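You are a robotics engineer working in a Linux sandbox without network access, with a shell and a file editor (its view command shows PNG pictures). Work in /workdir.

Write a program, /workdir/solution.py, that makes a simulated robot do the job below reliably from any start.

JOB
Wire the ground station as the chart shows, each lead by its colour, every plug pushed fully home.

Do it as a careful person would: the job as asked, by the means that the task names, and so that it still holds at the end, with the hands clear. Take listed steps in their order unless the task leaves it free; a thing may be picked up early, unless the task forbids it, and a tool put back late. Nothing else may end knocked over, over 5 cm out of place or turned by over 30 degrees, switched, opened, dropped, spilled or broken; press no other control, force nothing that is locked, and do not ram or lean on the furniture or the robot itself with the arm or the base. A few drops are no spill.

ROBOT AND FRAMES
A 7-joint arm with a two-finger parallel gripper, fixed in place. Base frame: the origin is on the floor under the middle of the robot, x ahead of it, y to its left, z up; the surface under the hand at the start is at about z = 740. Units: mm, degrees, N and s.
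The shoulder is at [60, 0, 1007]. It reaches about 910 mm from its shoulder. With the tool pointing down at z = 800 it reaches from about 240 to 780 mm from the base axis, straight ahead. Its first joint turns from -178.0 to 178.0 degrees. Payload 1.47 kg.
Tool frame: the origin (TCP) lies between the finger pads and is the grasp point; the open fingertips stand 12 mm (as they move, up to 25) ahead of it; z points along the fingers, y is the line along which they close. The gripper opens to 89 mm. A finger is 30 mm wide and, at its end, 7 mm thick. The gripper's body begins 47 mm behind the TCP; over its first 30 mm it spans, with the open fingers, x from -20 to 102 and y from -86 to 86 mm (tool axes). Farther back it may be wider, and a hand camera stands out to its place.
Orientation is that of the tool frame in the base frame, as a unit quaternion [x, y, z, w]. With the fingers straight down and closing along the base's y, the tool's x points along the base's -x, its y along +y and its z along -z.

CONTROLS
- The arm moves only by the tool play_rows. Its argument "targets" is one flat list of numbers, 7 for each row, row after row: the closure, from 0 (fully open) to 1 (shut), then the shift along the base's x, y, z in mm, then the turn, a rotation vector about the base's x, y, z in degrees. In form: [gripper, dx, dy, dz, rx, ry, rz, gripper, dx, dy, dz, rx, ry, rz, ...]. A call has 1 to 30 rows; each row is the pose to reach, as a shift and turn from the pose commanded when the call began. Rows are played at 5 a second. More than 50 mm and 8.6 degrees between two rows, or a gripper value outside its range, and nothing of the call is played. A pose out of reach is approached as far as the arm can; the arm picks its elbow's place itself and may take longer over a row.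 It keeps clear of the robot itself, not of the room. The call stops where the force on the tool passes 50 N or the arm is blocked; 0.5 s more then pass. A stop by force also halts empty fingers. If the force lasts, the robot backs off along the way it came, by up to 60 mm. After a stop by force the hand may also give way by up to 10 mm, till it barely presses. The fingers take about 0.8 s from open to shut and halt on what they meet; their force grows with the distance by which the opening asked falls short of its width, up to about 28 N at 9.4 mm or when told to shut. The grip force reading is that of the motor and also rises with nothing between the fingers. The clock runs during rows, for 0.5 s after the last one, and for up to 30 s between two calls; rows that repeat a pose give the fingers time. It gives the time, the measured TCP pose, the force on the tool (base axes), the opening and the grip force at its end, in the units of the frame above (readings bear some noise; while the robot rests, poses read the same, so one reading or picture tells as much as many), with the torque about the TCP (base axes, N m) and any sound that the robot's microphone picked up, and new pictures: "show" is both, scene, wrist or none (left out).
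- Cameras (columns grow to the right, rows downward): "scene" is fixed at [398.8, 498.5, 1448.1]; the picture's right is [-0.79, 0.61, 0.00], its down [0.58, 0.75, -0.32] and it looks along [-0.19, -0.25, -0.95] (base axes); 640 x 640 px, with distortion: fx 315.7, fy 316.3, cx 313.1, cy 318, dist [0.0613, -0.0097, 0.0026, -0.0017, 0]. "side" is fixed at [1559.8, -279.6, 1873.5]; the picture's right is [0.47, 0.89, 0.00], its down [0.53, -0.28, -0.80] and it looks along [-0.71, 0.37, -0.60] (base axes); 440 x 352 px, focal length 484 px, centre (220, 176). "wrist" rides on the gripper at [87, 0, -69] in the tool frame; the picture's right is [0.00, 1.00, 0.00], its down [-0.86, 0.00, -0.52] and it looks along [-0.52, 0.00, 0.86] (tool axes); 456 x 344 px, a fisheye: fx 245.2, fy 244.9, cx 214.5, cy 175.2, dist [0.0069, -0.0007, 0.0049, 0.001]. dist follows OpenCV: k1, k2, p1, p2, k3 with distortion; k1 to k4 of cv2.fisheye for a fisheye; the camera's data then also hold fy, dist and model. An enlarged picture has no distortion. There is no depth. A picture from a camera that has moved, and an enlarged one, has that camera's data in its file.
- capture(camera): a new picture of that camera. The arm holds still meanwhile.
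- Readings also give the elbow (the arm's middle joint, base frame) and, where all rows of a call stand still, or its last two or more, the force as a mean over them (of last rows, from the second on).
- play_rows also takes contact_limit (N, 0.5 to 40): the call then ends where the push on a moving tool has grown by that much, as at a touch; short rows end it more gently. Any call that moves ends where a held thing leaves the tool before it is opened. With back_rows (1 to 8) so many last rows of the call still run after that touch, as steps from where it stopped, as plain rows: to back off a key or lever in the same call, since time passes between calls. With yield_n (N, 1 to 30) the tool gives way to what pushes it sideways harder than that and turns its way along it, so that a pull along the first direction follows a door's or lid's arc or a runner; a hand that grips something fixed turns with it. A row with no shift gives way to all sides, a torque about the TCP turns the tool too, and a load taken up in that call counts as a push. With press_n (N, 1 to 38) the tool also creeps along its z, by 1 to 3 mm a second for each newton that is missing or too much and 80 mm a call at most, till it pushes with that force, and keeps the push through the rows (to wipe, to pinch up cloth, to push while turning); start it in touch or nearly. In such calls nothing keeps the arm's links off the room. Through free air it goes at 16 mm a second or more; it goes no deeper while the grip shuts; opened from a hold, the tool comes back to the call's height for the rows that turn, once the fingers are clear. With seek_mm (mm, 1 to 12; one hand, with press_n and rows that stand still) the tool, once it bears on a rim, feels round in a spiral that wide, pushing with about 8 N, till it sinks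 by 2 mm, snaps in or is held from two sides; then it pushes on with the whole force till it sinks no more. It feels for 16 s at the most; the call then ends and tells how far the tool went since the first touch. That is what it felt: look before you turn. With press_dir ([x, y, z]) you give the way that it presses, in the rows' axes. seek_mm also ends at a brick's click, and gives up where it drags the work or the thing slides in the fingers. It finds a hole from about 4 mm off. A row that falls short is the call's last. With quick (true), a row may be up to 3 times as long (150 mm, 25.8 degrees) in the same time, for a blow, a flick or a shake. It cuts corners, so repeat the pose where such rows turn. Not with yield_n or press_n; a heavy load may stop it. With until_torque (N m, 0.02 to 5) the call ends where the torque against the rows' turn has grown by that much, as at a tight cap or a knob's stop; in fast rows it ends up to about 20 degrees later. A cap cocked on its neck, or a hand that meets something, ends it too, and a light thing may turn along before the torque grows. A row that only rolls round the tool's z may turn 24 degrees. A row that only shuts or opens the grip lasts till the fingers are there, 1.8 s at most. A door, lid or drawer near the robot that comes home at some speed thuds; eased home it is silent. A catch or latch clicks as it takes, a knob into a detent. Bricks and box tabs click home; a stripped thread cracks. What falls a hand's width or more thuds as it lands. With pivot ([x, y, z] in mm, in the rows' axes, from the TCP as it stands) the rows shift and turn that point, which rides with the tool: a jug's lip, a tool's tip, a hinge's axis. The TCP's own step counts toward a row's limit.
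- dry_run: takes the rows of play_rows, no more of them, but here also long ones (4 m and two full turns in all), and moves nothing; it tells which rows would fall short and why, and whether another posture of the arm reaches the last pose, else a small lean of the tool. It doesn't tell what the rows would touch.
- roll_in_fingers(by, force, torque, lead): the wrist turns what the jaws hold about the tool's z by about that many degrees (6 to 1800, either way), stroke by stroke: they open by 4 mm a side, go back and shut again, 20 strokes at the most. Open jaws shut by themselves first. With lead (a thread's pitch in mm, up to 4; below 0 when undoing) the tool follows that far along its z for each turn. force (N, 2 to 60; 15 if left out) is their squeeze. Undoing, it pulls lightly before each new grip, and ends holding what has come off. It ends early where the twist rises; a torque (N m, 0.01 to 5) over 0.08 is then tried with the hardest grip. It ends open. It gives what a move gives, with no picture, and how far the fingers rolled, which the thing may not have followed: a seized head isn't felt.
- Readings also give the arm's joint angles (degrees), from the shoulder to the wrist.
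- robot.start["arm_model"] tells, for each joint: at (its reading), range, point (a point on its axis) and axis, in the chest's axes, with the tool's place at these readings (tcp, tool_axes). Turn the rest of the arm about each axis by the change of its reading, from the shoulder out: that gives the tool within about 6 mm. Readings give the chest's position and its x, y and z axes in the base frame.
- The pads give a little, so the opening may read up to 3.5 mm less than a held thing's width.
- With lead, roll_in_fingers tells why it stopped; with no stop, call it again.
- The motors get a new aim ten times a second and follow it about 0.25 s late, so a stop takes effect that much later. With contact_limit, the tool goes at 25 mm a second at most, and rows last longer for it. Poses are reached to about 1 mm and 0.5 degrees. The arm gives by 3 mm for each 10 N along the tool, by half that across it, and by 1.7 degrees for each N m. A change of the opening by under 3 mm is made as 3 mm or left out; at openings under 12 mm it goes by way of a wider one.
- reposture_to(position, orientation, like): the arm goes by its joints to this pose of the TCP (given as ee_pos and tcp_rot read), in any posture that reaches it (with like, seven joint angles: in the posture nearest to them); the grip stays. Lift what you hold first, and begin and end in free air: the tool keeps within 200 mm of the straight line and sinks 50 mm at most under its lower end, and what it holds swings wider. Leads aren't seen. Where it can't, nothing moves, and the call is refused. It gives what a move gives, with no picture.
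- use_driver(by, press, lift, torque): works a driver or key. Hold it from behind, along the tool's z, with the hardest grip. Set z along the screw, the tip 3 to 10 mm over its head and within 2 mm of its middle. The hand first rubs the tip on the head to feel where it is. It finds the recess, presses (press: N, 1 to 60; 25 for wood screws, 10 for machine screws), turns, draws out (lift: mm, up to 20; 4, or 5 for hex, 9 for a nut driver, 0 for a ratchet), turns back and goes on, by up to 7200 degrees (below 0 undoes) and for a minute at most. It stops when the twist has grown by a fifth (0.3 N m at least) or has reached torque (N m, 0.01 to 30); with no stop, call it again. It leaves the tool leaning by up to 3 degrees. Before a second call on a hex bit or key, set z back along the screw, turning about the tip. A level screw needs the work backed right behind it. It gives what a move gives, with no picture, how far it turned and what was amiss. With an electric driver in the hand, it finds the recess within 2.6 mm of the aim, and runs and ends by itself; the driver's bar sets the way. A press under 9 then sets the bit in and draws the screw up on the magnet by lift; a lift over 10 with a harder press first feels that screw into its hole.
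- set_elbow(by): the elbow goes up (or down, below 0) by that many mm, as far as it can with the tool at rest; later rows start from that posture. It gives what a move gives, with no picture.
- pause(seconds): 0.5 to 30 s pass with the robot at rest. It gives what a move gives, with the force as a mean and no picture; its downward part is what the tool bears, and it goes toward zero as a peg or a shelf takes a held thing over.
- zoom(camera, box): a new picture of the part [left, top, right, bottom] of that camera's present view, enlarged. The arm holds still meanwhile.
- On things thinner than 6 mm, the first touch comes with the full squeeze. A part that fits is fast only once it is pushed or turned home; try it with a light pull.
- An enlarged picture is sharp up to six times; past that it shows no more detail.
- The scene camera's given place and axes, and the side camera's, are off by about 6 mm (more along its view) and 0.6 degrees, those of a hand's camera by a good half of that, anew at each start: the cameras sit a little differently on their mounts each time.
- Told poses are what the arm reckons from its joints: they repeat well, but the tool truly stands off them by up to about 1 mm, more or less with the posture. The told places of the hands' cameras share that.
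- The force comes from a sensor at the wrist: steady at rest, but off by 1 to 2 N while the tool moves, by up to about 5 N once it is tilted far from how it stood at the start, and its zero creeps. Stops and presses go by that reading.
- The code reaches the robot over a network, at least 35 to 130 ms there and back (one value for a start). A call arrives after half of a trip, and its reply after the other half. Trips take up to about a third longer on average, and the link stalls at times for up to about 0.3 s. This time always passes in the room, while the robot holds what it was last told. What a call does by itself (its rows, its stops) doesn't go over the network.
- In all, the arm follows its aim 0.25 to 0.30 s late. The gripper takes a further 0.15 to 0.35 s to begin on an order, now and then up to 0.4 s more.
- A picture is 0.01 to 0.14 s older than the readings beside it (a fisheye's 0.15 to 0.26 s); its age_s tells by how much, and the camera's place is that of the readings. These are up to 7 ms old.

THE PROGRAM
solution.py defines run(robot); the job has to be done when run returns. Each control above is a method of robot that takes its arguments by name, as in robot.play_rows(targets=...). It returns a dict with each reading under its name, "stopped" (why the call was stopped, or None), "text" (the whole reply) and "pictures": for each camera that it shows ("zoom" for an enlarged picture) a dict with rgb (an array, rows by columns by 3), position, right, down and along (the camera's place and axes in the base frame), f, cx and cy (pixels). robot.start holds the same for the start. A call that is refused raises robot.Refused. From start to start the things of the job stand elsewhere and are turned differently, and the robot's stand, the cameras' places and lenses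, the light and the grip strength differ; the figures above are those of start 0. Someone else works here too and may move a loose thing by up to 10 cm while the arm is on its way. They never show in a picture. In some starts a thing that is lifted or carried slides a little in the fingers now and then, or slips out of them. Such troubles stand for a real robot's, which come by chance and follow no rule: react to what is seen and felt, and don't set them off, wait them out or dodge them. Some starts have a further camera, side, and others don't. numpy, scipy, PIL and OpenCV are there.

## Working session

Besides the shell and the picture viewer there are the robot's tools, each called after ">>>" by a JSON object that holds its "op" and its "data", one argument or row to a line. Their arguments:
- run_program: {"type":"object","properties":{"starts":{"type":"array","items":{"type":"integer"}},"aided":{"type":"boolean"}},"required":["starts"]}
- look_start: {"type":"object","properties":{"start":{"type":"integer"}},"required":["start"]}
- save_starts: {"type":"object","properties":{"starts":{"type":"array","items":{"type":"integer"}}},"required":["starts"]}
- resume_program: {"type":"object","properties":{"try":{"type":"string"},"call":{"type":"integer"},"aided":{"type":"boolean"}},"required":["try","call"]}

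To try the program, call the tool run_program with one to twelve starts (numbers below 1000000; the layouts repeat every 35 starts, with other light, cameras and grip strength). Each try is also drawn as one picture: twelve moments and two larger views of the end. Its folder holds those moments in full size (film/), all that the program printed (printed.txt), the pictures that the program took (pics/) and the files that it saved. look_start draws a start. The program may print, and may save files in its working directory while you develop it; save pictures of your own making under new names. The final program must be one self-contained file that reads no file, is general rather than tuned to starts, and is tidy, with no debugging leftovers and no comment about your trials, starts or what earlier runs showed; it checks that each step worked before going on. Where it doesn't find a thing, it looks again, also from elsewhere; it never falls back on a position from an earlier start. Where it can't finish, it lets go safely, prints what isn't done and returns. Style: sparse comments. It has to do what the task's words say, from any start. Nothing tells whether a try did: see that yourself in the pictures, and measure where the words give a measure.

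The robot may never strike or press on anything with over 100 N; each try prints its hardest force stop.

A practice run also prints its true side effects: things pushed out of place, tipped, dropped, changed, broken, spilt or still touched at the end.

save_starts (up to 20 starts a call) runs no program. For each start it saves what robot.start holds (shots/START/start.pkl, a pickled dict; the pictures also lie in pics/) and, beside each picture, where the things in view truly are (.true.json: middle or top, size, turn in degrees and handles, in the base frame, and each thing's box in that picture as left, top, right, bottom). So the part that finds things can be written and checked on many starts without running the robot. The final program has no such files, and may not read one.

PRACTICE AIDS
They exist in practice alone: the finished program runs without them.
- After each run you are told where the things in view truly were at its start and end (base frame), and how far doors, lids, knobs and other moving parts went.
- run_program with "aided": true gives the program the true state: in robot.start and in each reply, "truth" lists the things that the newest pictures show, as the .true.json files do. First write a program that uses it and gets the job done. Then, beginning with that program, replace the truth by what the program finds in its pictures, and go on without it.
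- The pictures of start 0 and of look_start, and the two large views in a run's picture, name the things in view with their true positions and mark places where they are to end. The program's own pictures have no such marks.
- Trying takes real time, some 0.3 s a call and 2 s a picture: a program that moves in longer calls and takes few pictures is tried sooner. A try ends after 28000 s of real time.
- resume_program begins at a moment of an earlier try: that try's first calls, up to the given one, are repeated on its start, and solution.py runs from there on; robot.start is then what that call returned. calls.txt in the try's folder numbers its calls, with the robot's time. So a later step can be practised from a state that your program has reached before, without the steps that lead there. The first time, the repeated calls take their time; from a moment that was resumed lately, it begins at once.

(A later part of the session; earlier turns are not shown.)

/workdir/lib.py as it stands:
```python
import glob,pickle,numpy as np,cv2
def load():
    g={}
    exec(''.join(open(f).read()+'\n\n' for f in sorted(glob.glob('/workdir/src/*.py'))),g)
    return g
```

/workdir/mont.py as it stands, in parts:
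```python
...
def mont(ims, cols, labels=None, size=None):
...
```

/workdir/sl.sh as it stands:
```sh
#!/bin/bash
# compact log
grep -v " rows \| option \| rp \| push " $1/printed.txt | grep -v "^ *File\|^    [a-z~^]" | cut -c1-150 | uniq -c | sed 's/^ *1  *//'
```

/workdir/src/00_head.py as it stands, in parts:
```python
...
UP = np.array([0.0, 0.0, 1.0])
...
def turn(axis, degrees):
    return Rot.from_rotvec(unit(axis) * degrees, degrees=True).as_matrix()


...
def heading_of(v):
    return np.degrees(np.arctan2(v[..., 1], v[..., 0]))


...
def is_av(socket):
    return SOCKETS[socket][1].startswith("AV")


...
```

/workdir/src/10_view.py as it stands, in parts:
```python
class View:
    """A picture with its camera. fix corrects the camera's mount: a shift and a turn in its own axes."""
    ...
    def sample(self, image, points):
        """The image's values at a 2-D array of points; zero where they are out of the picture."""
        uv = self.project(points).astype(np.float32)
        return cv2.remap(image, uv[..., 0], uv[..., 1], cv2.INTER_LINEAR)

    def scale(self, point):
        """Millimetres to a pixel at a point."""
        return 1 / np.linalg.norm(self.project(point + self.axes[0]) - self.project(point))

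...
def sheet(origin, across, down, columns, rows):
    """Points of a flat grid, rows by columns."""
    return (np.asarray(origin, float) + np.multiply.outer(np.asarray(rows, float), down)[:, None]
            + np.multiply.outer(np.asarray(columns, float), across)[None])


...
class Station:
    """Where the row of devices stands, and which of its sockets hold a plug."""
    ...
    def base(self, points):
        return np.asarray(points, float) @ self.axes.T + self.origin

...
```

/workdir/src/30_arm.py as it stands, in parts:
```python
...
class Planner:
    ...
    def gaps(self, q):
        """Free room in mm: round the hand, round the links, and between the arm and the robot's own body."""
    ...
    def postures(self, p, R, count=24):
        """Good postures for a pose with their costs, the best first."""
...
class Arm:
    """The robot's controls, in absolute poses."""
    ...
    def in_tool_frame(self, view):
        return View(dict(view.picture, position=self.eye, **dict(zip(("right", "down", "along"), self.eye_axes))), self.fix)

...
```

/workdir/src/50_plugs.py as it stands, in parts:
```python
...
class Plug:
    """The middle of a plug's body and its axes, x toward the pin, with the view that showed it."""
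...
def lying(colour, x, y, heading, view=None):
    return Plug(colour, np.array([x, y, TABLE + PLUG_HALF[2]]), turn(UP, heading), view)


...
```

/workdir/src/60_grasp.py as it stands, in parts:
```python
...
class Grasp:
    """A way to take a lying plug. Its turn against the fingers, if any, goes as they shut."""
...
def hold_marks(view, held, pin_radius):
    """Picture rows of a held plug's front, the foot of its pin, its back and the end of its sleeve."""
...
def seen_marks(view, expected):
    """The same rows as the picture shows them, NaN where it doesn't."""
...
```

View /workdir/runs/011_start4/film.png

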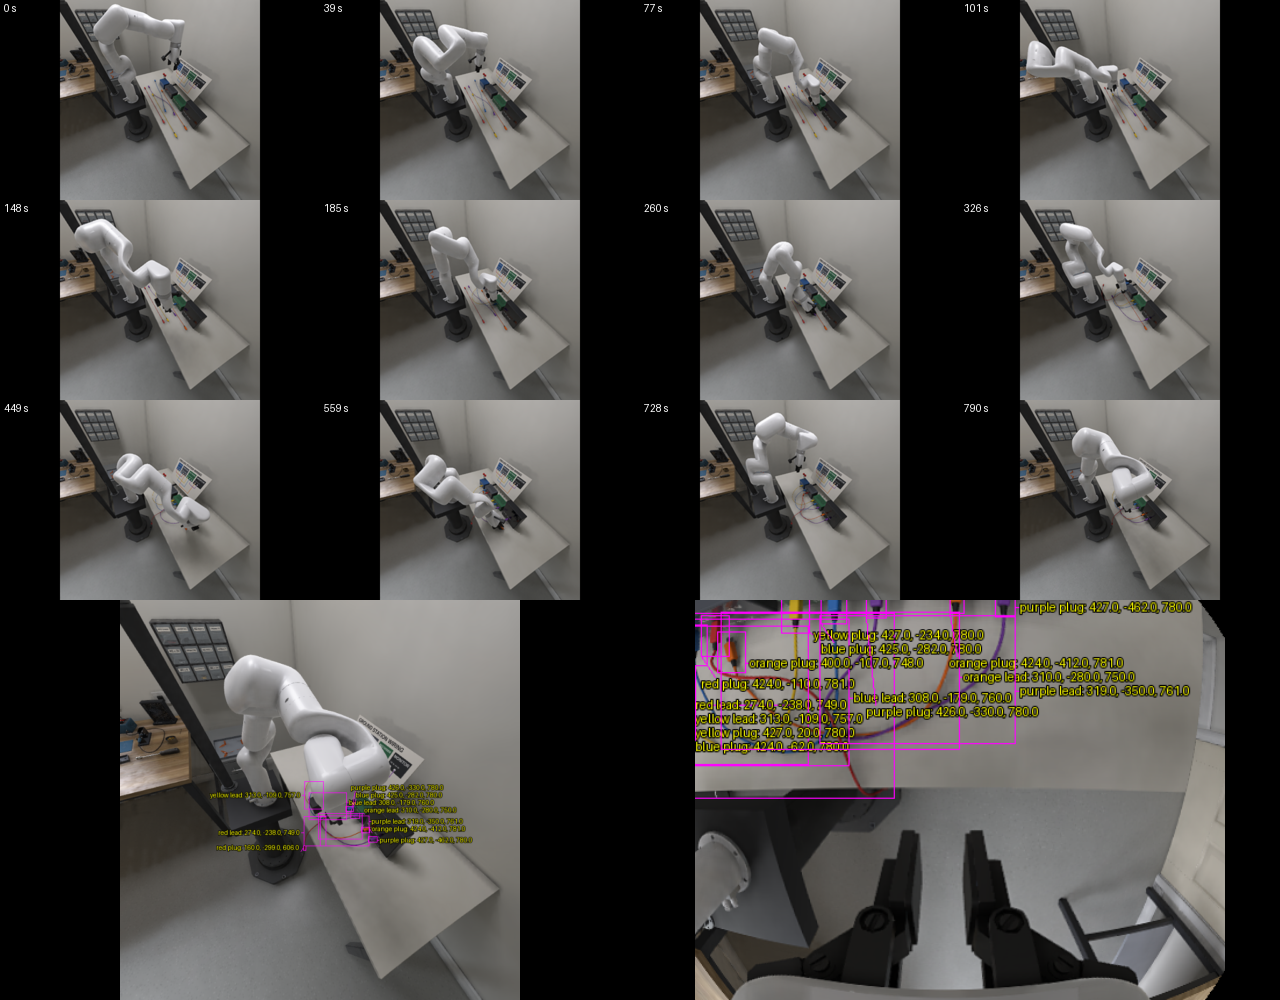

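```bash
cd /workdir && cat > ortho.py <<'E'
import sys; sys.path.insert(0,'/workdir')
from lib import *; from mont import mont
G=load(); globals().update({k:v for k,v in G.items() if not k.startswith('__')})
def orthos(run,sc=0.62):
    L=[e for t,e in pickle.load(open(f'{run}/log.pkl','rb')) if t=='pic' and e['pic'].get('model')=='fisheye' and e['station']]
    out=[];lab=[]; prev=None; k=0
    while k<len(L):
        grp=[L[k]]; k+=1
        if k<len(L) and L[k]['n']-grp[0]['n']<=4: grp.append(L[k]); k+=1
        e=grp[0]; st=Station(*e['station'][:3])
        g=st.base(sheet([0,0,5],[1,0,0],[0,1,0],np.arange(-430,560,1/sc),np.arange(40,-290,-1/sc)))
        vs=[View(e['pic'],e['fix']) for e in grp]
        d=np.array([np.linalg.norm(g-v.place,axis=-1) for v in vs]).argmin(0)
        im=sum(v.sample(v.rgb,g)*(d==i)[...,None] for i,v in enumerate(vs)).astype(np.uint8)
        if len(vs)<2: continue
        if prev is not None and (np.abs(cv2.blur(prev,(5,5)).astype(int)-cv2.blur(im,(5,5))).max(2)>25).mean()<0.002: continue
        prev=im; out.append(im[...,::-1].copy()); lab.append('#%d %s'%(e['n'],''.join(map(str,sorted(e['station'][3])))))
    return out,lab
if __name__=='__main__':
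    out,lab=orthos(sys.argv[1]); a=int(sys.argv[2]) if len(sys.argv)>2 else 0; b=int(sys.argv[3]) if len(sys.argv)>3 else 21
    cv2.imwrite('tmp/m.png',mont(out[a:b],3,lab[a:b]))
E
python3 ortho.py runs/011_start4; grep "push\|=== next" runs/011_start4/printed.txt | cut -c1-110 | head -90
```

```text
   . === next blue 6
   . push (0, 0) left 7.5 [ 0.04  0.11 -0.68] [ 0.02 -7.54 -1.54] 
   . push (0, 0) left 7.4 [-0.75 -2.05 -1.57] [ 0.02 -7.44 -1.34] 
   . push (0, 0) left 6.6 [-1.29 -4.84 -0.64] [ 0.02 -6.64 -1.04] 
   . push (0, 0) left 5.6 [-1.41 -7.42  0.37] [-0.08 -5.64 -1.24] 
   . push (0, 0) left 5.1 [-2.77 -9.78  1.62] [ 0.21 -5.14 -1.14] 
   . push (0, 0) left 4.3 [ -2.92 -12.84   2.96] [ 0.01 -4.34 -1.24] 
   . push (0, 0) left 3.9 [ -3.14 -15.44   4.  ] [ 0.11 -3.94 -0.84] 
   . push (0, 0) left 1.5 [ -3.17 -15.83   4.34] [-0.1  -1.54 -1.04] 
   . push (0, 0) left 1.0 [ -2.08 -16.12   2.45] [-0.2  -1.04 -0.94] 
   . push (0, 0) left -0.6 [ -2.34 -16.84   2.63] [ 0.19  0.56 -1.14] snap
   . === next red 0
   . === next yellow 1
   . push (0, 0) left 10.2 [ 0.46 -3.24 -0.91] [  0.26 -10.23  -0.37] 
   . push (0, 0) left 8.2 [ 0.46 -4.69  2.01] [ 0.05 -8.23 -0.37] 
   . push (0, 0) left 6.8 [ 0.57 -4.94  0.8 ] [ 0.14 -6.83 -0.37] 
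   . push (0, 0) left 5.6 [ 1.95 -7.94  3.07] [ 0.04 -5.63 -0.27] 
   . push (0, 0) left 4.7 [  2.17 -11.79   5.89] [-0.27 -4.73 -0.37] 
   . push (0, 0) left 4.0 [  2.22 -14.82   7.88] [-0.17 -4.03 -0.47] 
   . push (0, 0) left 1.8 [  2.39 -13.76   5.9 ] [-0.28 -1.83 -0.47] 
   . push (0, 0) left -0.1 [  1.73 -13.84   5.93] [-0.08  0.07 -0.47] snap
   . === next yellow 5
   . push (0, 0) left 10.2 [ 0.82 -2.47 -1.6 ] [  0.33 -10.17  -1.25] 
   . push (0, 0) left 9.2 [ 0.2  -5.14 -0.11] [ 0.03 -9.17 -1.05] 
   . push (0, 0) left 8.5 [ 0.08 -7.83  1.  ] [ 0.43 -8.47 -1.15] 
   . push (0, 0) left 5.4 [-0.23 -6.11  0.35] [ 0.31 -5.37 -1.15] 
   . push (0, 0) left 5.1 [-0.12 -9.59  2.1 ] [ 0.31 -5.07 -1.15] 
   . push (0, 0) left 4.5 [ -0.54 -12.99   4.03] [ 0.41 -4.47 -0.95] 
   . push (0, 0) left 4.0 [ -1.45 -15.34   5.35] [ 0.51 -3.96 -0.95] 
   . push (0, 0) left 3.7 [ -1.18 -18.45   6.63] [ 0.51 -3.66 -0.75] 
   . push (0, 0) left 2.6 [ -1.08 -21.22   6.3 ] [ 0.3  -2.57 -0.55] 
   . push (0, 0) left -1.2 [  0.13 -17.44   3.75] [ 0.39  1.23 -0.85] snap
   . === next red 0
   . === next blue 2
   . push (0, 0) left 8.0 [ 1.14  2.14 -1.07] [ 0.32 -7.98 -1.08] 
   . push (0, 0) left 8.0 [-0.38 -1.65 -1.3 ] [ 0.52 -7.98 -0.88] 
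   . push (0, 0) left 6.4 [-0.16 -4.71 -0.74] [ 0.42 -6.38 -0.88] 
   . push (0, 0) left 5.7 [-0.14 -6.88  0.5 ] [ 0.61 -5.68 -0.88] 
   . push (0, 0) left 4.8 [ 0.13 -9.3   1.63] [ 0.41 -4.78 -0.58] 
   . push (0, 0) left 3.1 [ -0.02 -11.13   2.67] [ 0.4  -3.08 -0.88] 
   . push (0, 0) left 1.0 [ -0.03 -11.15   2.9 ] [ 0.7  -0.98 -0.68] snap
   . === next purple 9
   . push (0, 0) left 11.6 [-0.14 -0.21  0.38] [ -0.02 -11.58   0.3 ] 
   . push (0, 0) left 11.6 [-1.43 -3.66  1.68] [ -0.02 -11.58   0.3 ] 
   . push (0, 0) left 11.6 [-1.85 -5.55  2.21] [ -0.02 -11.58   0.3 ] 
   . push (0, 0) left 11.5 [-3.08 -8.94  3.53] [  0.18 -11.48   0.4 ] 
   . push (0, 0) left 11.8 [ -3.97 -12.16   4.43] [  0.88 -11.78   0.1 ] 
   . push (0, 1.8) left 9.4 [-0.84 -1.42  1.47] [ 0.07 -9.38  1.7 ] 
   . push (0, 1.8) left 8.2 [-0.78 -2.48  2.04] [ 0.06 -8.18  1.6 ] 
   . push (0, 1.8) left 7.0 [-1.5 -4.   1.3] [ 0.06 -6.98  1.7 ] 
   . push (0, 1.8) left 4.6 [-0.78 -3.13  0.38] [ 0.15 -4.58  1.8 ] 
   . push (0, 1.8) left 4.2 [-2.14 -5.36  1.45] [ 0.25 -4.18  1.8 ] 
   . push (0, 1.8) left 3.6 [-3.31 -8.18  2.38] [ 0.05 -3.58  1.8 ] 
   . push (0, 1.8) left 3.1 [ -3.78 -10.59   3.19] [ 0.04 -3.08  1.8 ] 
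   . push (0, 1.8) left 2.6 [ -4.01 -12.56   3.63] [ 0.24 -2.58  1.9 ] 
   . push (0, 1.8) left 1.8 [ -4.46 -14.96   4.25] [ 0.14 -1.78  1.7 ] 
   . push (0, 1.8) left -1.2 [ -3.09 -12.38   1.67] [0.13 1.22 1.5 ] snap
   . === next red 3
   . push (0, 0) left 9.1 [ 0.91 -0.43 -2.5 ] [ 0.03 -9.13 -1.73] 
   . push (0, 0) left 8.8 [ 0.63 -3.39 -4.23] [-0.07 -8.83 -1.63] 
   . push (0, 0) left 7.7 [-1.01 -6.02 -0.87] [ 0.32 -7.72 -1.73] 
   . push (0, 0) left 6.6 [-1.12 -8.73  0.55] [ 0.22 -6.63 -1.63] 
   . push (0, 0) left 5.7 [ -2.1  -10.96   1.7 ] [ 0.11 -5.73 -1.63] 
   . push (0, 0) left 5.2 [ -2.07 -14.68   3.47] [ 0.41 -5.22 -1.53] 
   . push (0, 0) left 4.9 [ -1.38 -16.54   2.18] [ 0.31 -4.92 -1.33] 
   . push (0, 0) left 4.2 [ -3.39 -19.89   4.43] [ 0.51 -4.22 -1.13] 
   . push (0, 0) left 0.3 [ -1.76 -16.61   2.25] [-0.01 -0.33 -1.23] snap
   . === next red 0
   . === next orange 8
   . === next red 0
   . === next purple 7
   . push (0, 0) left 13.0 [ 0.12 -0.1  -0.15] [ -0.16 -13.    -0.78] 
   . push (0, 0) left 12.7 [ 0.05 -2.9  -1.23] [ -0.06 -12.7   -0.88] 
   . push (0, 0) left 12.3 [-0.33 -4.12 -1.5 ] [  0.14 -12.3   -1.18] 
   . push (0, 0) left 9.3 [ 0.16 -3.21 -3.21] [-0.07 -9.3  -2.08] 
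   . push (0, 0) left 7.5 [ 0.07 -4.06 -2.28] [-0.18 -7.5  -2.18] 
   . push (0, 0) left 5.9 [ 0.14 -4.14 -2.03] [-0.08 -5.9  -2.58] 
   . push (0, 0) left 5.4 [-0.31 -5.82 -1.04] [-0.09 -5.4  -2.48] 
   . push (0, 0) left 4.7 [-2.13 -8.78  1.99] [ 0.21 -4.7  -2.28] 
   . push (0, 0) left 3.7 [ -2.26 -11.54   2.02] [ 0.01 -3.7  -2.18] 
   . push (0, 0) left 3.3 [ -1.6  -12.82   1.49] [ 0.01 -3.3  -1.98] 
   . push (0, 0) left 0.4 [ -2.36 -11.85   0.95] [ 0.09 -0.4  -1.88] snap
   . === next orange 8
   . === next orange 8
   . === next orange 8
   . push (0, 0) left 7.1 [-0.12 -0.13 -0.14] [ 0.06 -7.08  0.21] 
   . push (0, 0) left 7.0 [-0.72 -3.8   0.92] [ 0.16 -6.98  0.31] 
   . push (0, 0) left 7.0 [-0.91 -6.13  1.41] [ 0.16 -6.98  0.41] 
   . push (0, 0) left 6.8 [ -1.88 -10.08   2.51] [ 0.26 -6.78  0.71] 
   . push (0, 0) left 6.6 [ -2.88 -13.76   3.44] [ 0.16 -6.58  0.81] 
```

View /workdir/tmp/m.png

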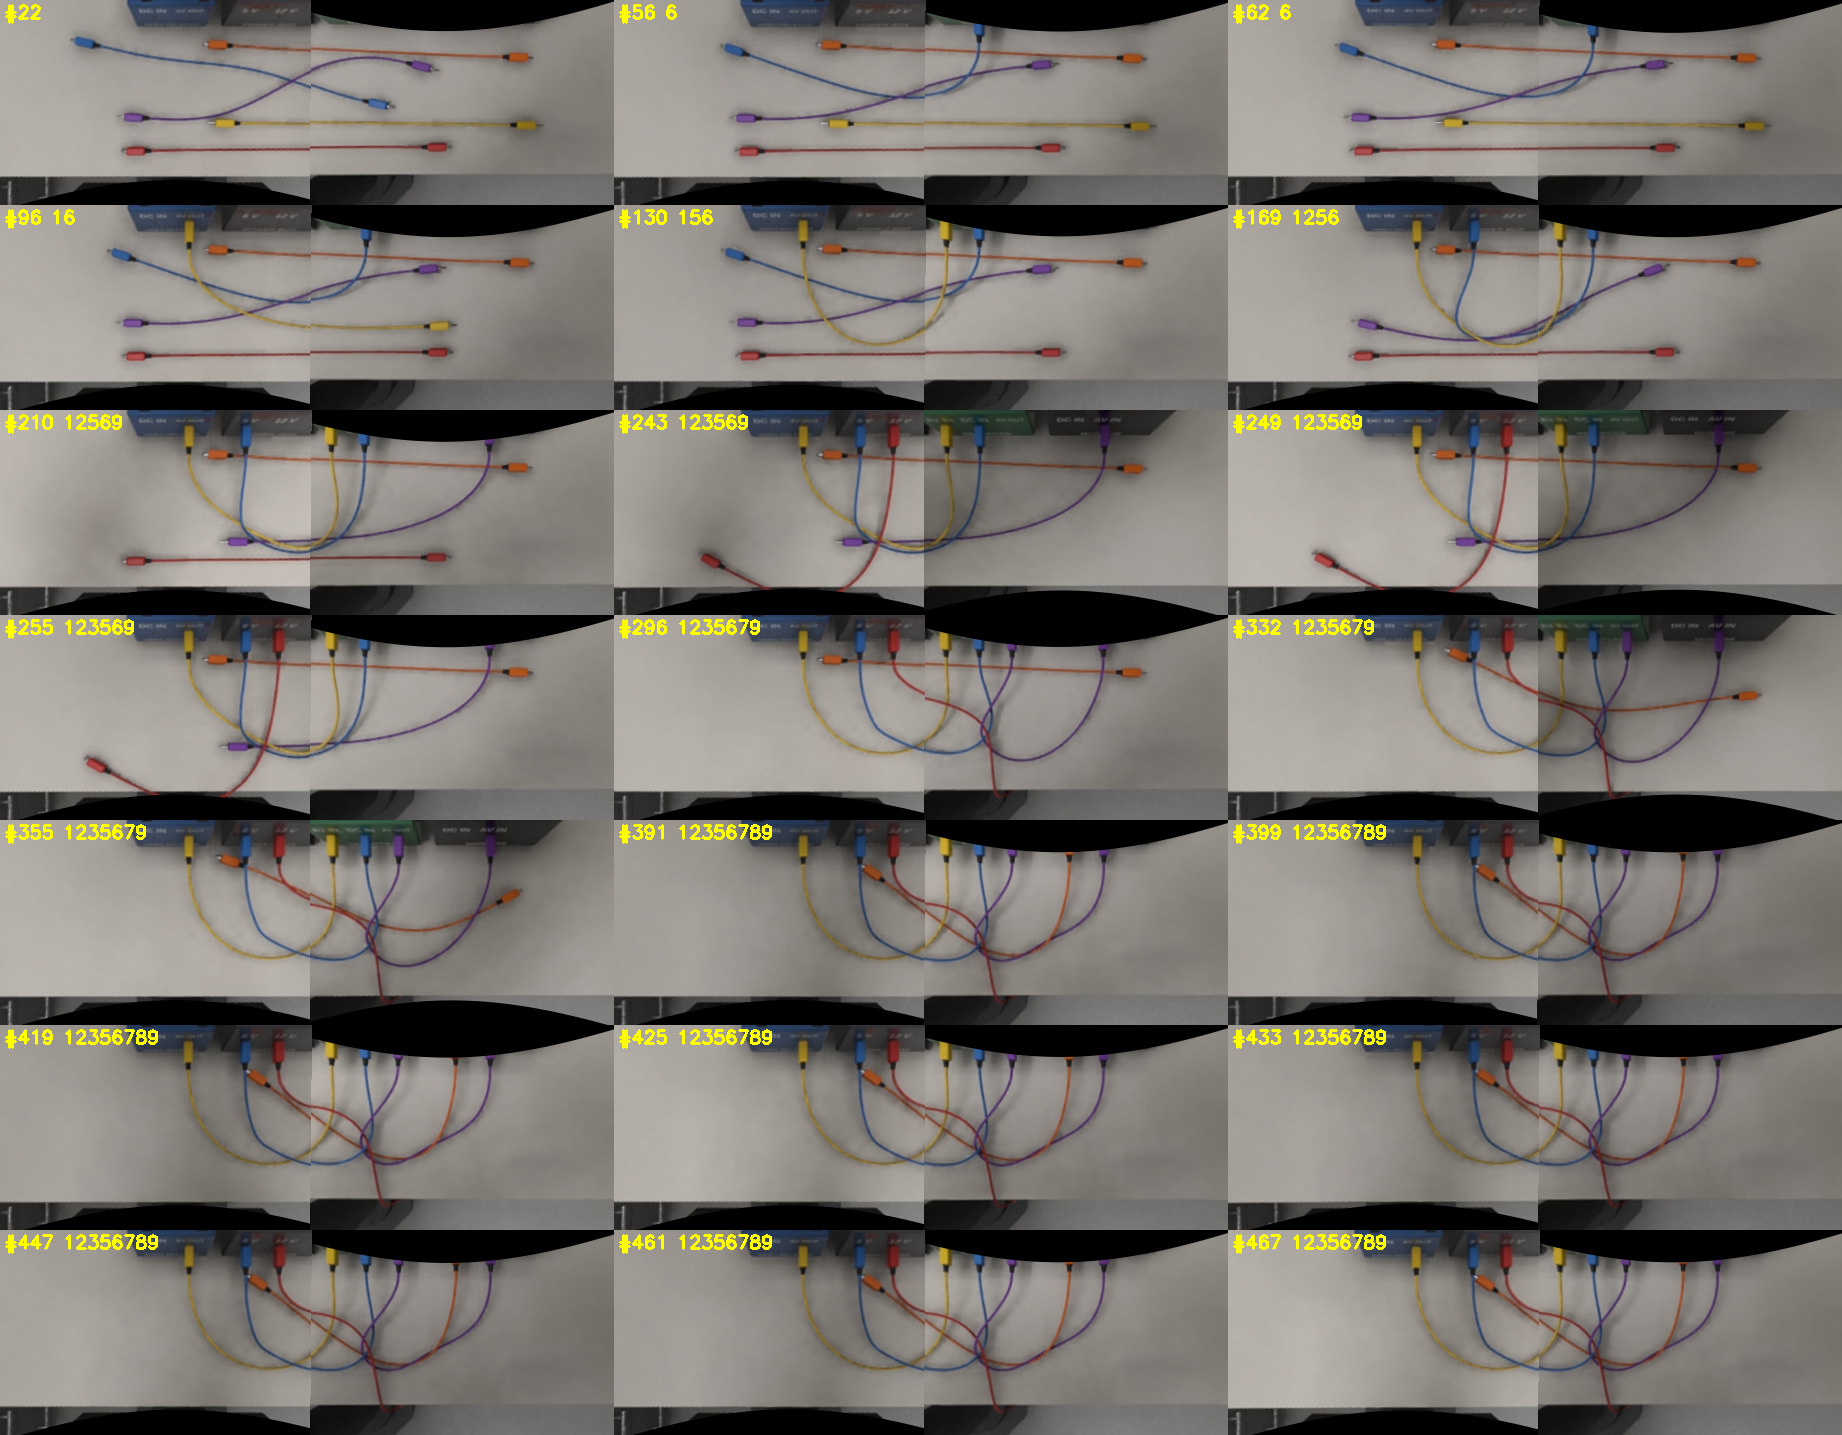

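```bash
cd /workdir && grep -B4 -m1 "no place" runs/011_start18/printed.txt | cut -c1-150; grep " rp " runs/011_start18/printed.txt | tail -3;  grep -B16 -m1 "no way to" runs/011_start4/printed.txt | grep " rp \|red" | cut -c1-150; grep -B6 -m1 "no place" runs/011_start0/printed.txt | cut -c1-150; grep -h " rp " runs/011_start*/printed.txt | sed 's/.*dq //' | sort -n | uniq -c | tail -12
cat > tmp/t4.py <<'E'
import sys,time; sys.path.insert(0,'/workdir')
from lib import *
G=load(); G['trace']=print
globals().update({k:v for k,v in G.items() if not k.startswith('__')})
np.set_printoptions(precision=0,suppress=True,linewidth=200)
class Rb:
    def __init__(s,n): s.start=pickle.load(open(f'shots/{n}/start.pkl','rb'))
arm=Arm(Rb(4)); st=Station(439.3,-109.9,-0.2); pl=arm.planner; pl.station=st
print(pl.kin.limits.T)
g=Grasp(lying('red',239,102,90),28,0,0,0)
goals,c=pl.postures(g.hover,g.R); print(goals[:8],c[:8]); print([x[:8] for x in pl.gaps(goals)])
E
python3 tmp/t4.py
```

```text
      #116 169s rows [462.6, 558.3, 804.9] [-1.63, -12.81, 2.36] 12.9   
      #117 171s rows [462.6, 558.3, 804.9] [-0.27, -0.19, -0.23] 21.8   
      #118 172s rows [459.6, 558.8, 825.8] [-0.2, 0.1, -0.3] 21.8   
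      #119 174s rows [460.4, 539.1, 870.2] [-0.2, 0.2, -0.4] 21.8   
   . TROUBLE no place to look from
      #89 129s rp [450.0, 386.3, 997.0] [ 64  10 -24 103  13  62 -55] dq 1  
      #91 136s rp [455.2, 401.4, 833.9] [ 79  23 -26 123 -76  31 125] dq 0  
      #102 150s rp [462.2, 517.3, 833.0] [ 69  72 -64  76 -68 -76  77] dq 3  
      #55 88s rp [234.5, -399.9, 996.2] [-14 -18 -52 124  -5  62 -63] dq 1  
      #57 91s rp [383.2, 41.6, 996.4] [  65  -33  -48  130  -20   84 -152] dq 1  
   . option red [ 273. -198.] -88 3 (10, 0, 0, 0) 0.3 3.2
   . option red [-212. -203.] 92 0 (28, 0, 0, 0) 1.2 1.2
   . === next red 0
   . === next purple 7
      #470 755s rp [241.8, 417.0, 836.8] [-15  24  63 157 -33 -20 -58] dq 2  
   . TROUBLE the purple plug is no longer there
      #472 757s rows [241.9, 417.0, 887.4] [-0.5, -0.1, 0.1] 19.9   
      #473 758s rows [241.8, 417.1, 887.3] [-0.48, 0.13, 0.16] 19.9   
      #474 762s rp [158.7, 285.7, 996.5] [  -4  -26   52  126 -150  -66  125] dq 2  
   . TROUBLE no place to look from
     89 1  
     45 2  
      1 2 the held thing left the tool; the commanded pose is now the measured one pop
     26 3  
     10 4  
      8 5  
      2 6  
      1 7  
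      3 8  
      1 9  
      1 11  
      1 12  
[[-175. -116. -175.   -3. -175.  -95. -175.]
 [ 175.  118.  175.  181.  175.  178.  175.]]
[[ -32.   -5.   11.  161. -138.  -43.   34.]
 [ -19.   -5.   -1.  161. -140.  -43.   35.]
 [  -7.   -5.  -13.  161. -141.  -42.   36.]
 [ -53.   -6.   32.  162. -136.  -45.   30.]
 [ -68.   -8.   46.  162. -134.  -46.   28.]
 [  14.   -6.  -33.  160. -143.  -41.   40.]
 [ -82.  -12.   59.  163. -130.  -49.   23.]
 [  29.   -7.  -47.  160. -145.  -40.   42.]] [1. 1. 1. 1. 1. 1. 1. 1.]
[array([66., 66., 66., 66., 66., 66., 66., 66.]), array([194., 194., 193., 196., 197., 192., 200., 191.]), array([56., 56., 56., 56., 56., 56., 56., 56.])]
```

```bash
cd /workdir && grep -h -B22 -A8 "held thing left" runs/011_start*/printed.txt | cut -c1-170; python3 ortho.py runs/011_start0 0 15; ./sl.sh runs/011_start0 | grep -v "hold\|refused" | head -70
```

```text
      #333 525s rows [221.2, 411.6, 816.9] [-0.1, 0.4, 0.2] 0.0   
      #334 527s rows [221.2, 411.6, 816.9] [0.0, 0.36, 0.25] 19.9   
      #335 531s rp [158.0, 284.7, 996.7] [ 69 -44   0 151   4  63 -23] dq 2  
      #337 534s rp [597.7, 286.4, 996.4] [ 38  24 -18  83  17  71 -73] dq 1  
   . option orange [ -56. -124.] 99 4 (10, 0, 180, 22) 9.7 11.7
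   . option purple [-55. -44.] 68 7 (10, -26, 36, 22) 14.0 17.0
   . === next orange 4
      #339 541s rp [233.4, 361.5, 833.1] [ 68  -3  -1 146 -16  32  71] dq 0  
   . close orange [1.53 0.99 0.  ] -0.0 (36, 0, 0, 0) 8.8 clutter 1.89
      #341 548s rp [267.3, 366.4, 835.3] [  38   23   12  112   19   75 -149] dq 2  
   . close orange [-1.66 -0.77  0.  ] -0.1 (48, 0, -12, 0) 10.2 clutter 2.03
      #343 550s rp [271.1, 365.9, 834.3] [  38   28    6  109   30   82 -149] dq 3  
   . close orange [-0.53  0.69  0.  ] -0.1 (42, 0, -12, 0) 8.8 clutter 1.75
      #345 552s rows [270.3, 365.4, 808.8] [-0.1, 0.2, 0.4] 24.9   
      #347 554s rows [270.5, 365.3, 787.7] [-0.3, 0.1, 0.5] 24.9   
      #348 557s rows [270.7, 366.1, 768.9] [-0.3, 0.4, 2.0] 24.9 stopped in row 12: the force on the tool changed by as much   
   . touch 0.37
      #349 558s rows [269.8, 365.2, 769.4] [0.4, 0.9, 1.1] 25.3   
      #350 560s rows [269.8, 364.9, 769.6] [-0.27, 0.02, 0.92] 14.1   
   . hold [-2.53 -5.81 40.  ] [-4.08  0.04  5.03 -0.05] raw [-7.45 -7.65  5.31  5.89]
      #352 563s rows [270.2, 365.4, 819.3] [-0.2, 0.0, -0.4] 14.1   
   . hold [-2.29 -4.29 40.  ] [-4.    0.04  4.97 -0.05] raw [-7.   -7.3   5.31  5.89]
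      #354 565s rp [246.4, 287.4, 815.1] [  30   15   10  130   27   70 -154] dq 2 the held thing left the tool; the commanded pose is now the measured one pop
      #355 566s rp [375.4, 283.9, 814.1] [  14   32   18  104   14   81 -151] dq 1  
   . lay down at [  49.14 -205.      6.5 ]
      #356 569s rows [375.2, 283.9, 767.7] [0.0, 0.0, 1.3] 0.0 stopped in row 10: the force on the tool changed by as much   
      #357 570s rows [375.0, 284.0, 768.8] [-0.1, 0.2, 0.3] 0.0   
      #358 572s rows [375.0, 284.1, 768.7] [0.02, 0.2, 0.43] 22.0   
      #359 573s rows [375.2, 284.1, 789.1] [-0.4, -0.3, 0.1] 22.0   
      #360 575s rows [375.2, 284.0, 834.8] [-0.1, -0.2, 0.0] 22.0   
      #361 576s rows [375.2, 284.0, 834.7] [-0.13, -0.1, -0.1] 18.8   
--
   . push (0, 0) left 5.7 [ -1.18 -11.21   0.73] [ 0.41 -5.7  -1.03] 
      #410 652s rows [357.0, 459.9, 797.4] [-1.84, -12.29, 2.0] 12.7   
   . push (0, 0) left 3.7 [ -1.37 -11.94   2.03] [ 0.62 -3.71 -1.33] 
      #411 653s rows [356.9, 461.3, 797.4] [-1.36, -12.31, 0.9] 12.7  snap 
   . push (0, 0) left 2.3 [ -0.89 -11.96   0.93] [ 0.52 -2.3  -1.33] snap
      #412 655s rows [356.9, 462.4, 797.6] [-1.15, -12.32, 0.93] 12.7   
      #413 656s rows [356.9, 462.4, 797.6] [-0.07, -10.17, -0.04] 12.7   
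      #414 659s rows [356.9, 462.4, 797.6] [-0.29, -0.41, 0.42] 22.0   
      #415 660s rows [356.1, 462.1, 819.4] [-0.6, -0.1, 0.1] 22.0   
      #416 662s rows [356.2, 442.2, 863.5] [-0.6, 0.3, 0.1] 22.0   
      #417 664s rp [157.8, 285.6, 996.0] [ 58 -44   9 151  12  64 -30] dq 0  
      #419 667s rp [597.7, 286.8, 996.3] [ 26  23  -2  83  10  70 -69] dq 1  
   . option purple [-54. -45.] 69 7 (10, -16, -36, -8) 10.6 13.6
   . === next purple 7
      #421 672s rp [246.8, 423.0, 836.5] [ 50   3  16 146  -4  12 -55] dq 8  
   . close purple [-0.87  0.24  0.  ] 0.1 (10, -16, -36, -8) 10.5 clutter 0.0
      #423 674s rows [253.6, 425.6, 812.0] [-0.6, -0.2, 0.2] 46.7   
      #425 676s rows [258.5, 429.0, 791.1] [-0.5, -0.2, 0.3] 46.7   
      #426 679s rows [263.9, 432.5, 772.2] [-0.3, 0.0, 0.6] 46.7 stopped in row 12: the force on the tool changed by as much   
   . touch -0.86
      #427 680s rows [263.1, 431.4, 773.0] [-0.5, -0.3, 0.0] 46.7   
      #428 682s rows [264.2, 432.1, 775.0] [-0.09, -0.69, 2.6] 0.0   
      #429 683s rows [257.0, 427.6, 796.5] [-0.8, -0.4, -0.2] 0.0 stopped in row 3: the held thing left the tool; the commande  
      #430 685s rows [257.1, 427.9, 796.1] [-0.4, 0.08, -0.08] 19.9   
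      #431 687s rp [158.3, 284.9, 996.8] [ 69 -44   0 151   4  63 -23] dq 1  
      #433 691s rp [597.7, 286.7, 997.0] [ 38  24 -18  82  17  71 -73] dq 1  
   . option purple [-58. -34.] 68 7 (10, -8, -36, -8) 22.3 26.3
   . === next purple 7
      #435 694s rp [252.1, 441.4, 835.3] [ 31   9  34 136  -2  24 -56] dq 0  
   . TROUBLE the purple plug is no longer there
      #437 697s rows [253.9, 441.2, 885.1] [-0.3, -0.2, 0.2] 19.9   
. rings 29 29 0.25 [308.3 489.4 740. ] 90.14 [-1.57  1.02  3.07 -0.31  0.01  0.02]
. === next yellow 1
. close yellow [-1.63  0.44  0.  ] 0.4 (10, 0, 0, 0) 0.3 clutter 0.0
. touch -0.02
. === next blue 6
. close blue [ 1.14 -1.79  0.  ] -0.3 (10, 0, 0, 0) 0.4 clutter 0.0
. touch -0.22
. === next red 0
. close red [-3.76  0.18  0.  ] 0.9 (28, 0, 0, 0) 1.0 clutter 0.0
. touch -0.01
. === next blue 2
. close blue [-3.51 -0.65  0.  ] -0.5 (10, 0, 0, 0) 0.3 clutter 0.0
. touch -0.32
. === next yellow 5
. close yellow [ 0.5  -1.45  0.  ] 0.4 (10, 0, 0, 0) 0.4 clutter 0.0
. touch -0.32
. === next orange 8
. close orange [ 0.02 -1.45  0.  ] 0.9 (48, 0, 0, 0) 1.9 clutter 0.0
. touch -0.27
. TROUBLE no way to the pose
. === next purple 9
. close purple [-0.28 -2.19  0.  ] -0.1 (48, 8, 12, 0) 2.7 clutter 0.0
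. touch -0.46
. === next red 3
. close red [ 0.94 -1.97  0.  ] -0.2 (19, 8, 12, 0) 2.1 clutter 0.0
. touch -0.02
. === next orange 8
. close orange [-0.01 -1.72  0.  ] 0.6 (48, 8, 12, 0) 2.7 clutter 0.0
. touch -0.96
. === next purple 7
. close purple [-0.84 -0.15  0.  ] -1.7 (19, 26, 180, 22) 10.9 clutter 0.0
. close purple [1.25 2.09 0.  ] -0.7 (10, -26, 0, 22) 10.5 clutter 0.02
. close purple [-1.77 -2.12  0.  ] 0.4 (19, 26, 180, 22) 11.0 clutter 0.0
. close purple [1.67 1.52 0.  ] -2.8 (10, 26, 180, 22) 10.7 clutter 0.03
. touch -0.97
. === next orange 4
. close orange [1.53 0.99 0.  ] -0.0 (36, 0, 0, 0) 8.8 clutter 1.89
. close orange [-1.66 -0.77  0.  ] -0.1 (48, 0, -12, 0) 10.2 clutter 2.03
. close orange [-0.53  0.69  0.  ] -0.1 (42, 0, -12, 0) 8.8 clutter 1.75
. touch 0.37
. lay down at [  49.14 -205.      6.5 ]
. === next orange 4
. close orange [-0.74  0.86  0.  ] -4.4 (42, 0, 0, 0) 7.4 clutter 1.5
. touch 1.79
. lay down at [ -43.91 -125.      6.5 ]
. === next orange 4
. close orange [-1.67  0.35  0.  ] 0.1 (10, 0, 0, 0) 0.3 clutter 0.0
. touch -0.02
. === next purple 7
. close purple [-0.87  0.24  0.  ] 0.1 (10, -16, -36, -8) 10.5 clutter 0.0
. touch -0.86
. === next purple 7
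. TROUBLE the purple plug is no longer there
. === next purple 7
. close purple [-2.74  0.31  0.  ] -5.7 (10, 0, -36, 12) 9.1 clutter 0.0
. TROUBLE the purple plug is no longer there
. === next purple 7
. TROUBLE the purple plug is no longer there
. === next purple 7
. close purple [-3.02  0.28  0.  ] -6.0 (10, 0, -36, 12) 9.2 clutter 0.0
. TROUBLE no way to the pose
. === next purple 7
. TROUBLE the purple plug is no longer there
     11    . TROUBLE no place to look from
real 943 s, cpu 73 s, sim 814 s
Traceback (most recent call last):
~~~~^^^^^
self.station.base([x, -130, 340]))
^^^^^^^^^^^^^^^^^^^^^^^^^^^^^^^^^^
<run_path>.Trouble: no place to look from
```

View /workdir/tmp/m.png

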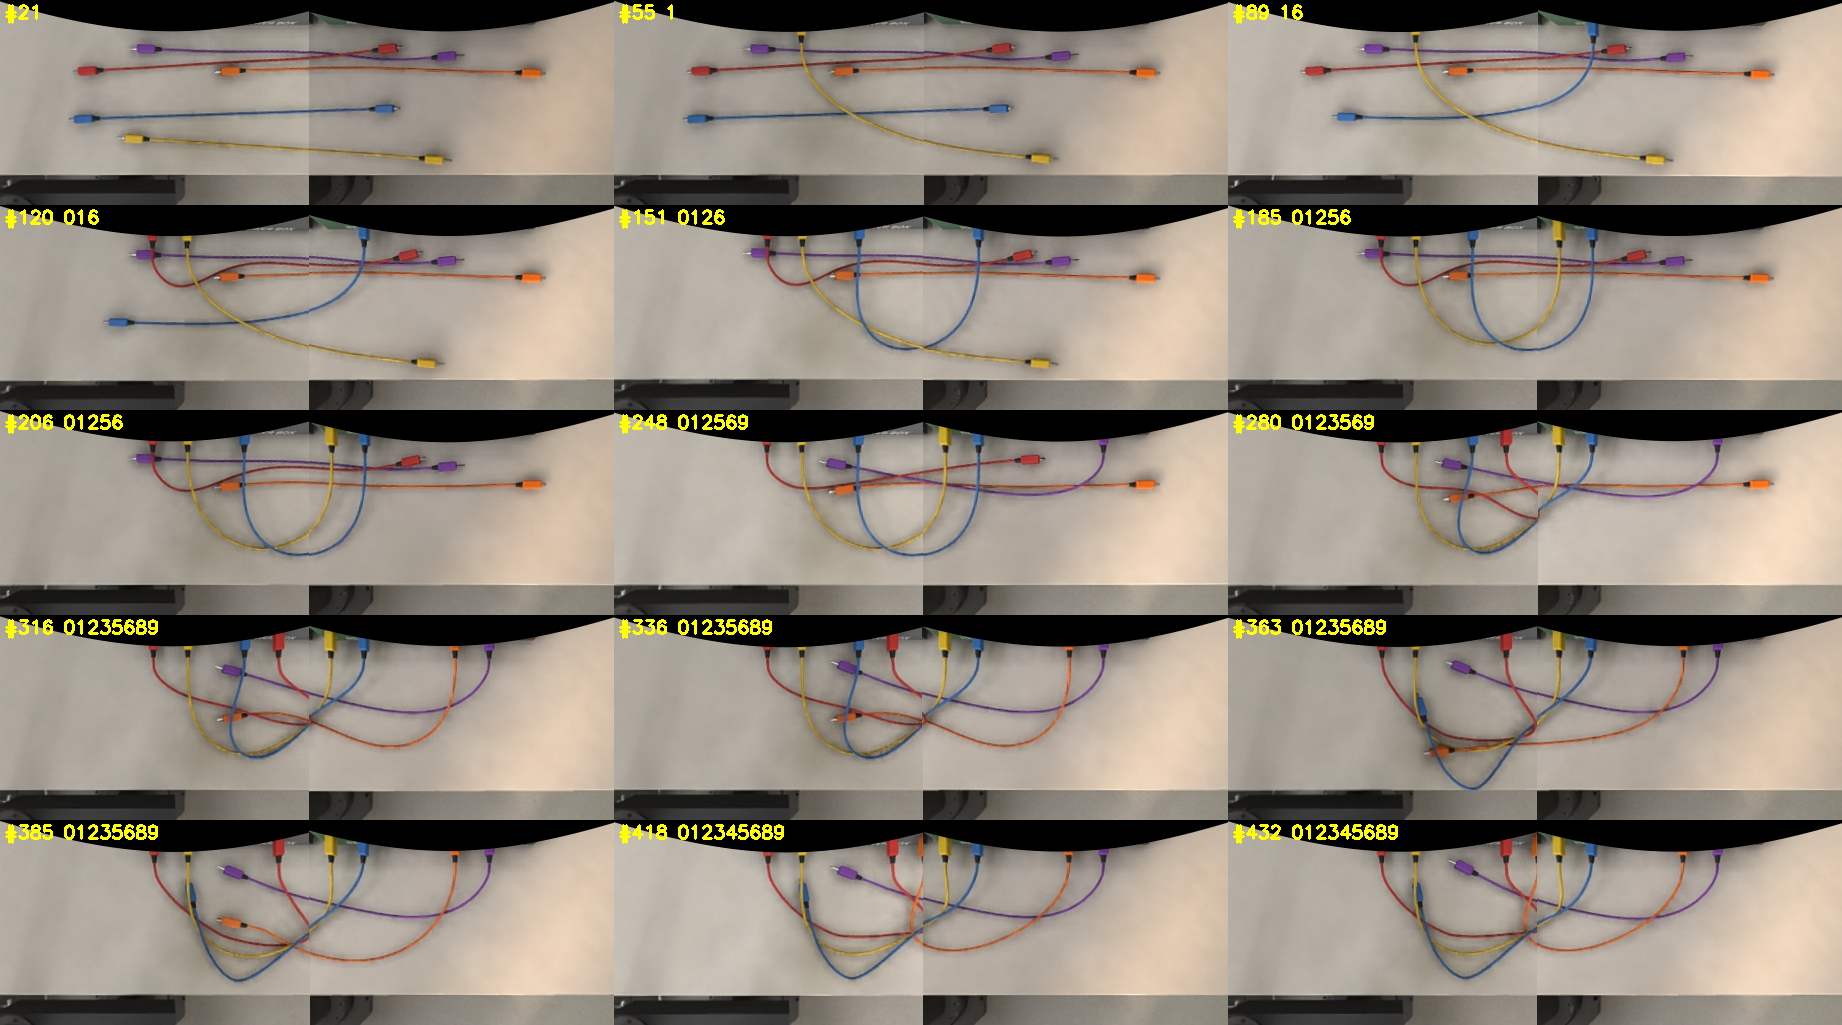

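```bash
cd /workdir && cat > tmp/t5.py <<'E'
import sys,time; sys.path.insert(0,'/workdir')
from lib import *
G=load(); G['trace']=print
globals().update({k:v for k,v in G.items() if not k.startswith('__')})
np.set_printoptions(precision=2,suppress=True,linewidth=200)
class Rb:
    def __init__(s,n): s.start=pickle.load(open(f'shots/{n}/start.pkl','rb'))
for s in (0,4,18):
    L=pickle.load(open(f'runs/011_start{s}/log.pkl','rb')); arm=Arm(Rb(s))
    for (t0,e),(t,h) in zip(L,L[1:]):
        if t!='hold' or e['p'][2]>775 or abs(e['opening']-13.1)>.3 or abs(e['R'][2,1])>0.03: continue
        arm.fix=e['fix']; v=arm.in_tool_frame(View(e['pic'])); ex=Plug(**h['expected'])
        seen=seen_marks(v,ex); r=1.75 if is_av(h['socket']) else 2.75
        ax=e['R'].T@turn(UP,heading_of(e['R'][:,1])-90+180*0)
        if ax[:,0]@ex.axes[:,0]<0: ax=ax*[-1,-1,1]
        up=746.5-(e['p']+e['R']@ex.centre)[2]
        f=lambda x:(hold_marks(v,Plug('',ex.centre+ax@[x[0],0,up],ax),r)-seen)*v.scale(ex.centre)
        x=least_squares(lambda x:np.nan_to_num(f(x)),[0.]).x
        print(s,ex.colour.ljust(7),'tilt %.0f'%np.degrees(np.arcsin(e['R'][2,0])),'up %.2f'%up,x,f(x),'fit',h['x'])
E
python3 tmp/t5.py
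```

```text
0 blue    tilt 10 up 0.30 [0.94] [-0.31  0.25  0.15 -0.11] fit [ 0.18 -1.1  -2.21]
0 yellow  tilt 10 up 0.37 [1.] [-0.12  0.29 -0.01 -0.21] fit [ 0.6  -0.39 -1.7 ]
0 orange  tilt 42 up -2.44 [-3.54] [-3.82 -4.91  4.15  3.71] fit [ -5.64 -12.    25.74]
0 orange  tilt 10 up 0.29 [-2.2] [ 0.66  2.06 -1.12 -2.23] fit [-0.91  1.71 -9.21]
4 blue    tilt 10 up -0.03 [0.3] [-0.25  0.29  0.01 -0.08] fit [-0.06 -0.74 -1.24]
4 yellow  tilt 28 up -0.18 [0.5] [-0.04  0.09 -0.11  0.05] fit [ 0.53 -0.    0.04]
4 yellow  tilt 10 up -0.44 [-0.04] [-0.09  0.41 -0.15 -0.25] fit [ 0.05 -0.38 -1.46]
4 red     tilt 10 up -0.38 [-0.28] [-0.2   0.31  0.07 -0.23] fit [-0.59 -1.02 -1.92]
4 purple  tilt 10 up -2.90 [0.88] [-0.15  0.18  0.07 -0.12] fit [ 1.06 -2.66 -0.17]
4 orange  tilt 48 up -0.40 [-0.21] [ 0.11  0.38 -0.11 -0.3 ] fit [-0.3   0.89  0.29]
18 red     tilt 28 up -0.21 [-0.2] [-0.36  0.18  0.1   0.06] fit [-0.31 -0.93 -1.45]
18 orange  tilt 48 up -0.00 [-0.22] [-0.06  0.17 -0.18  0.09] fit [-0.17  0.15  2.8 ]
```

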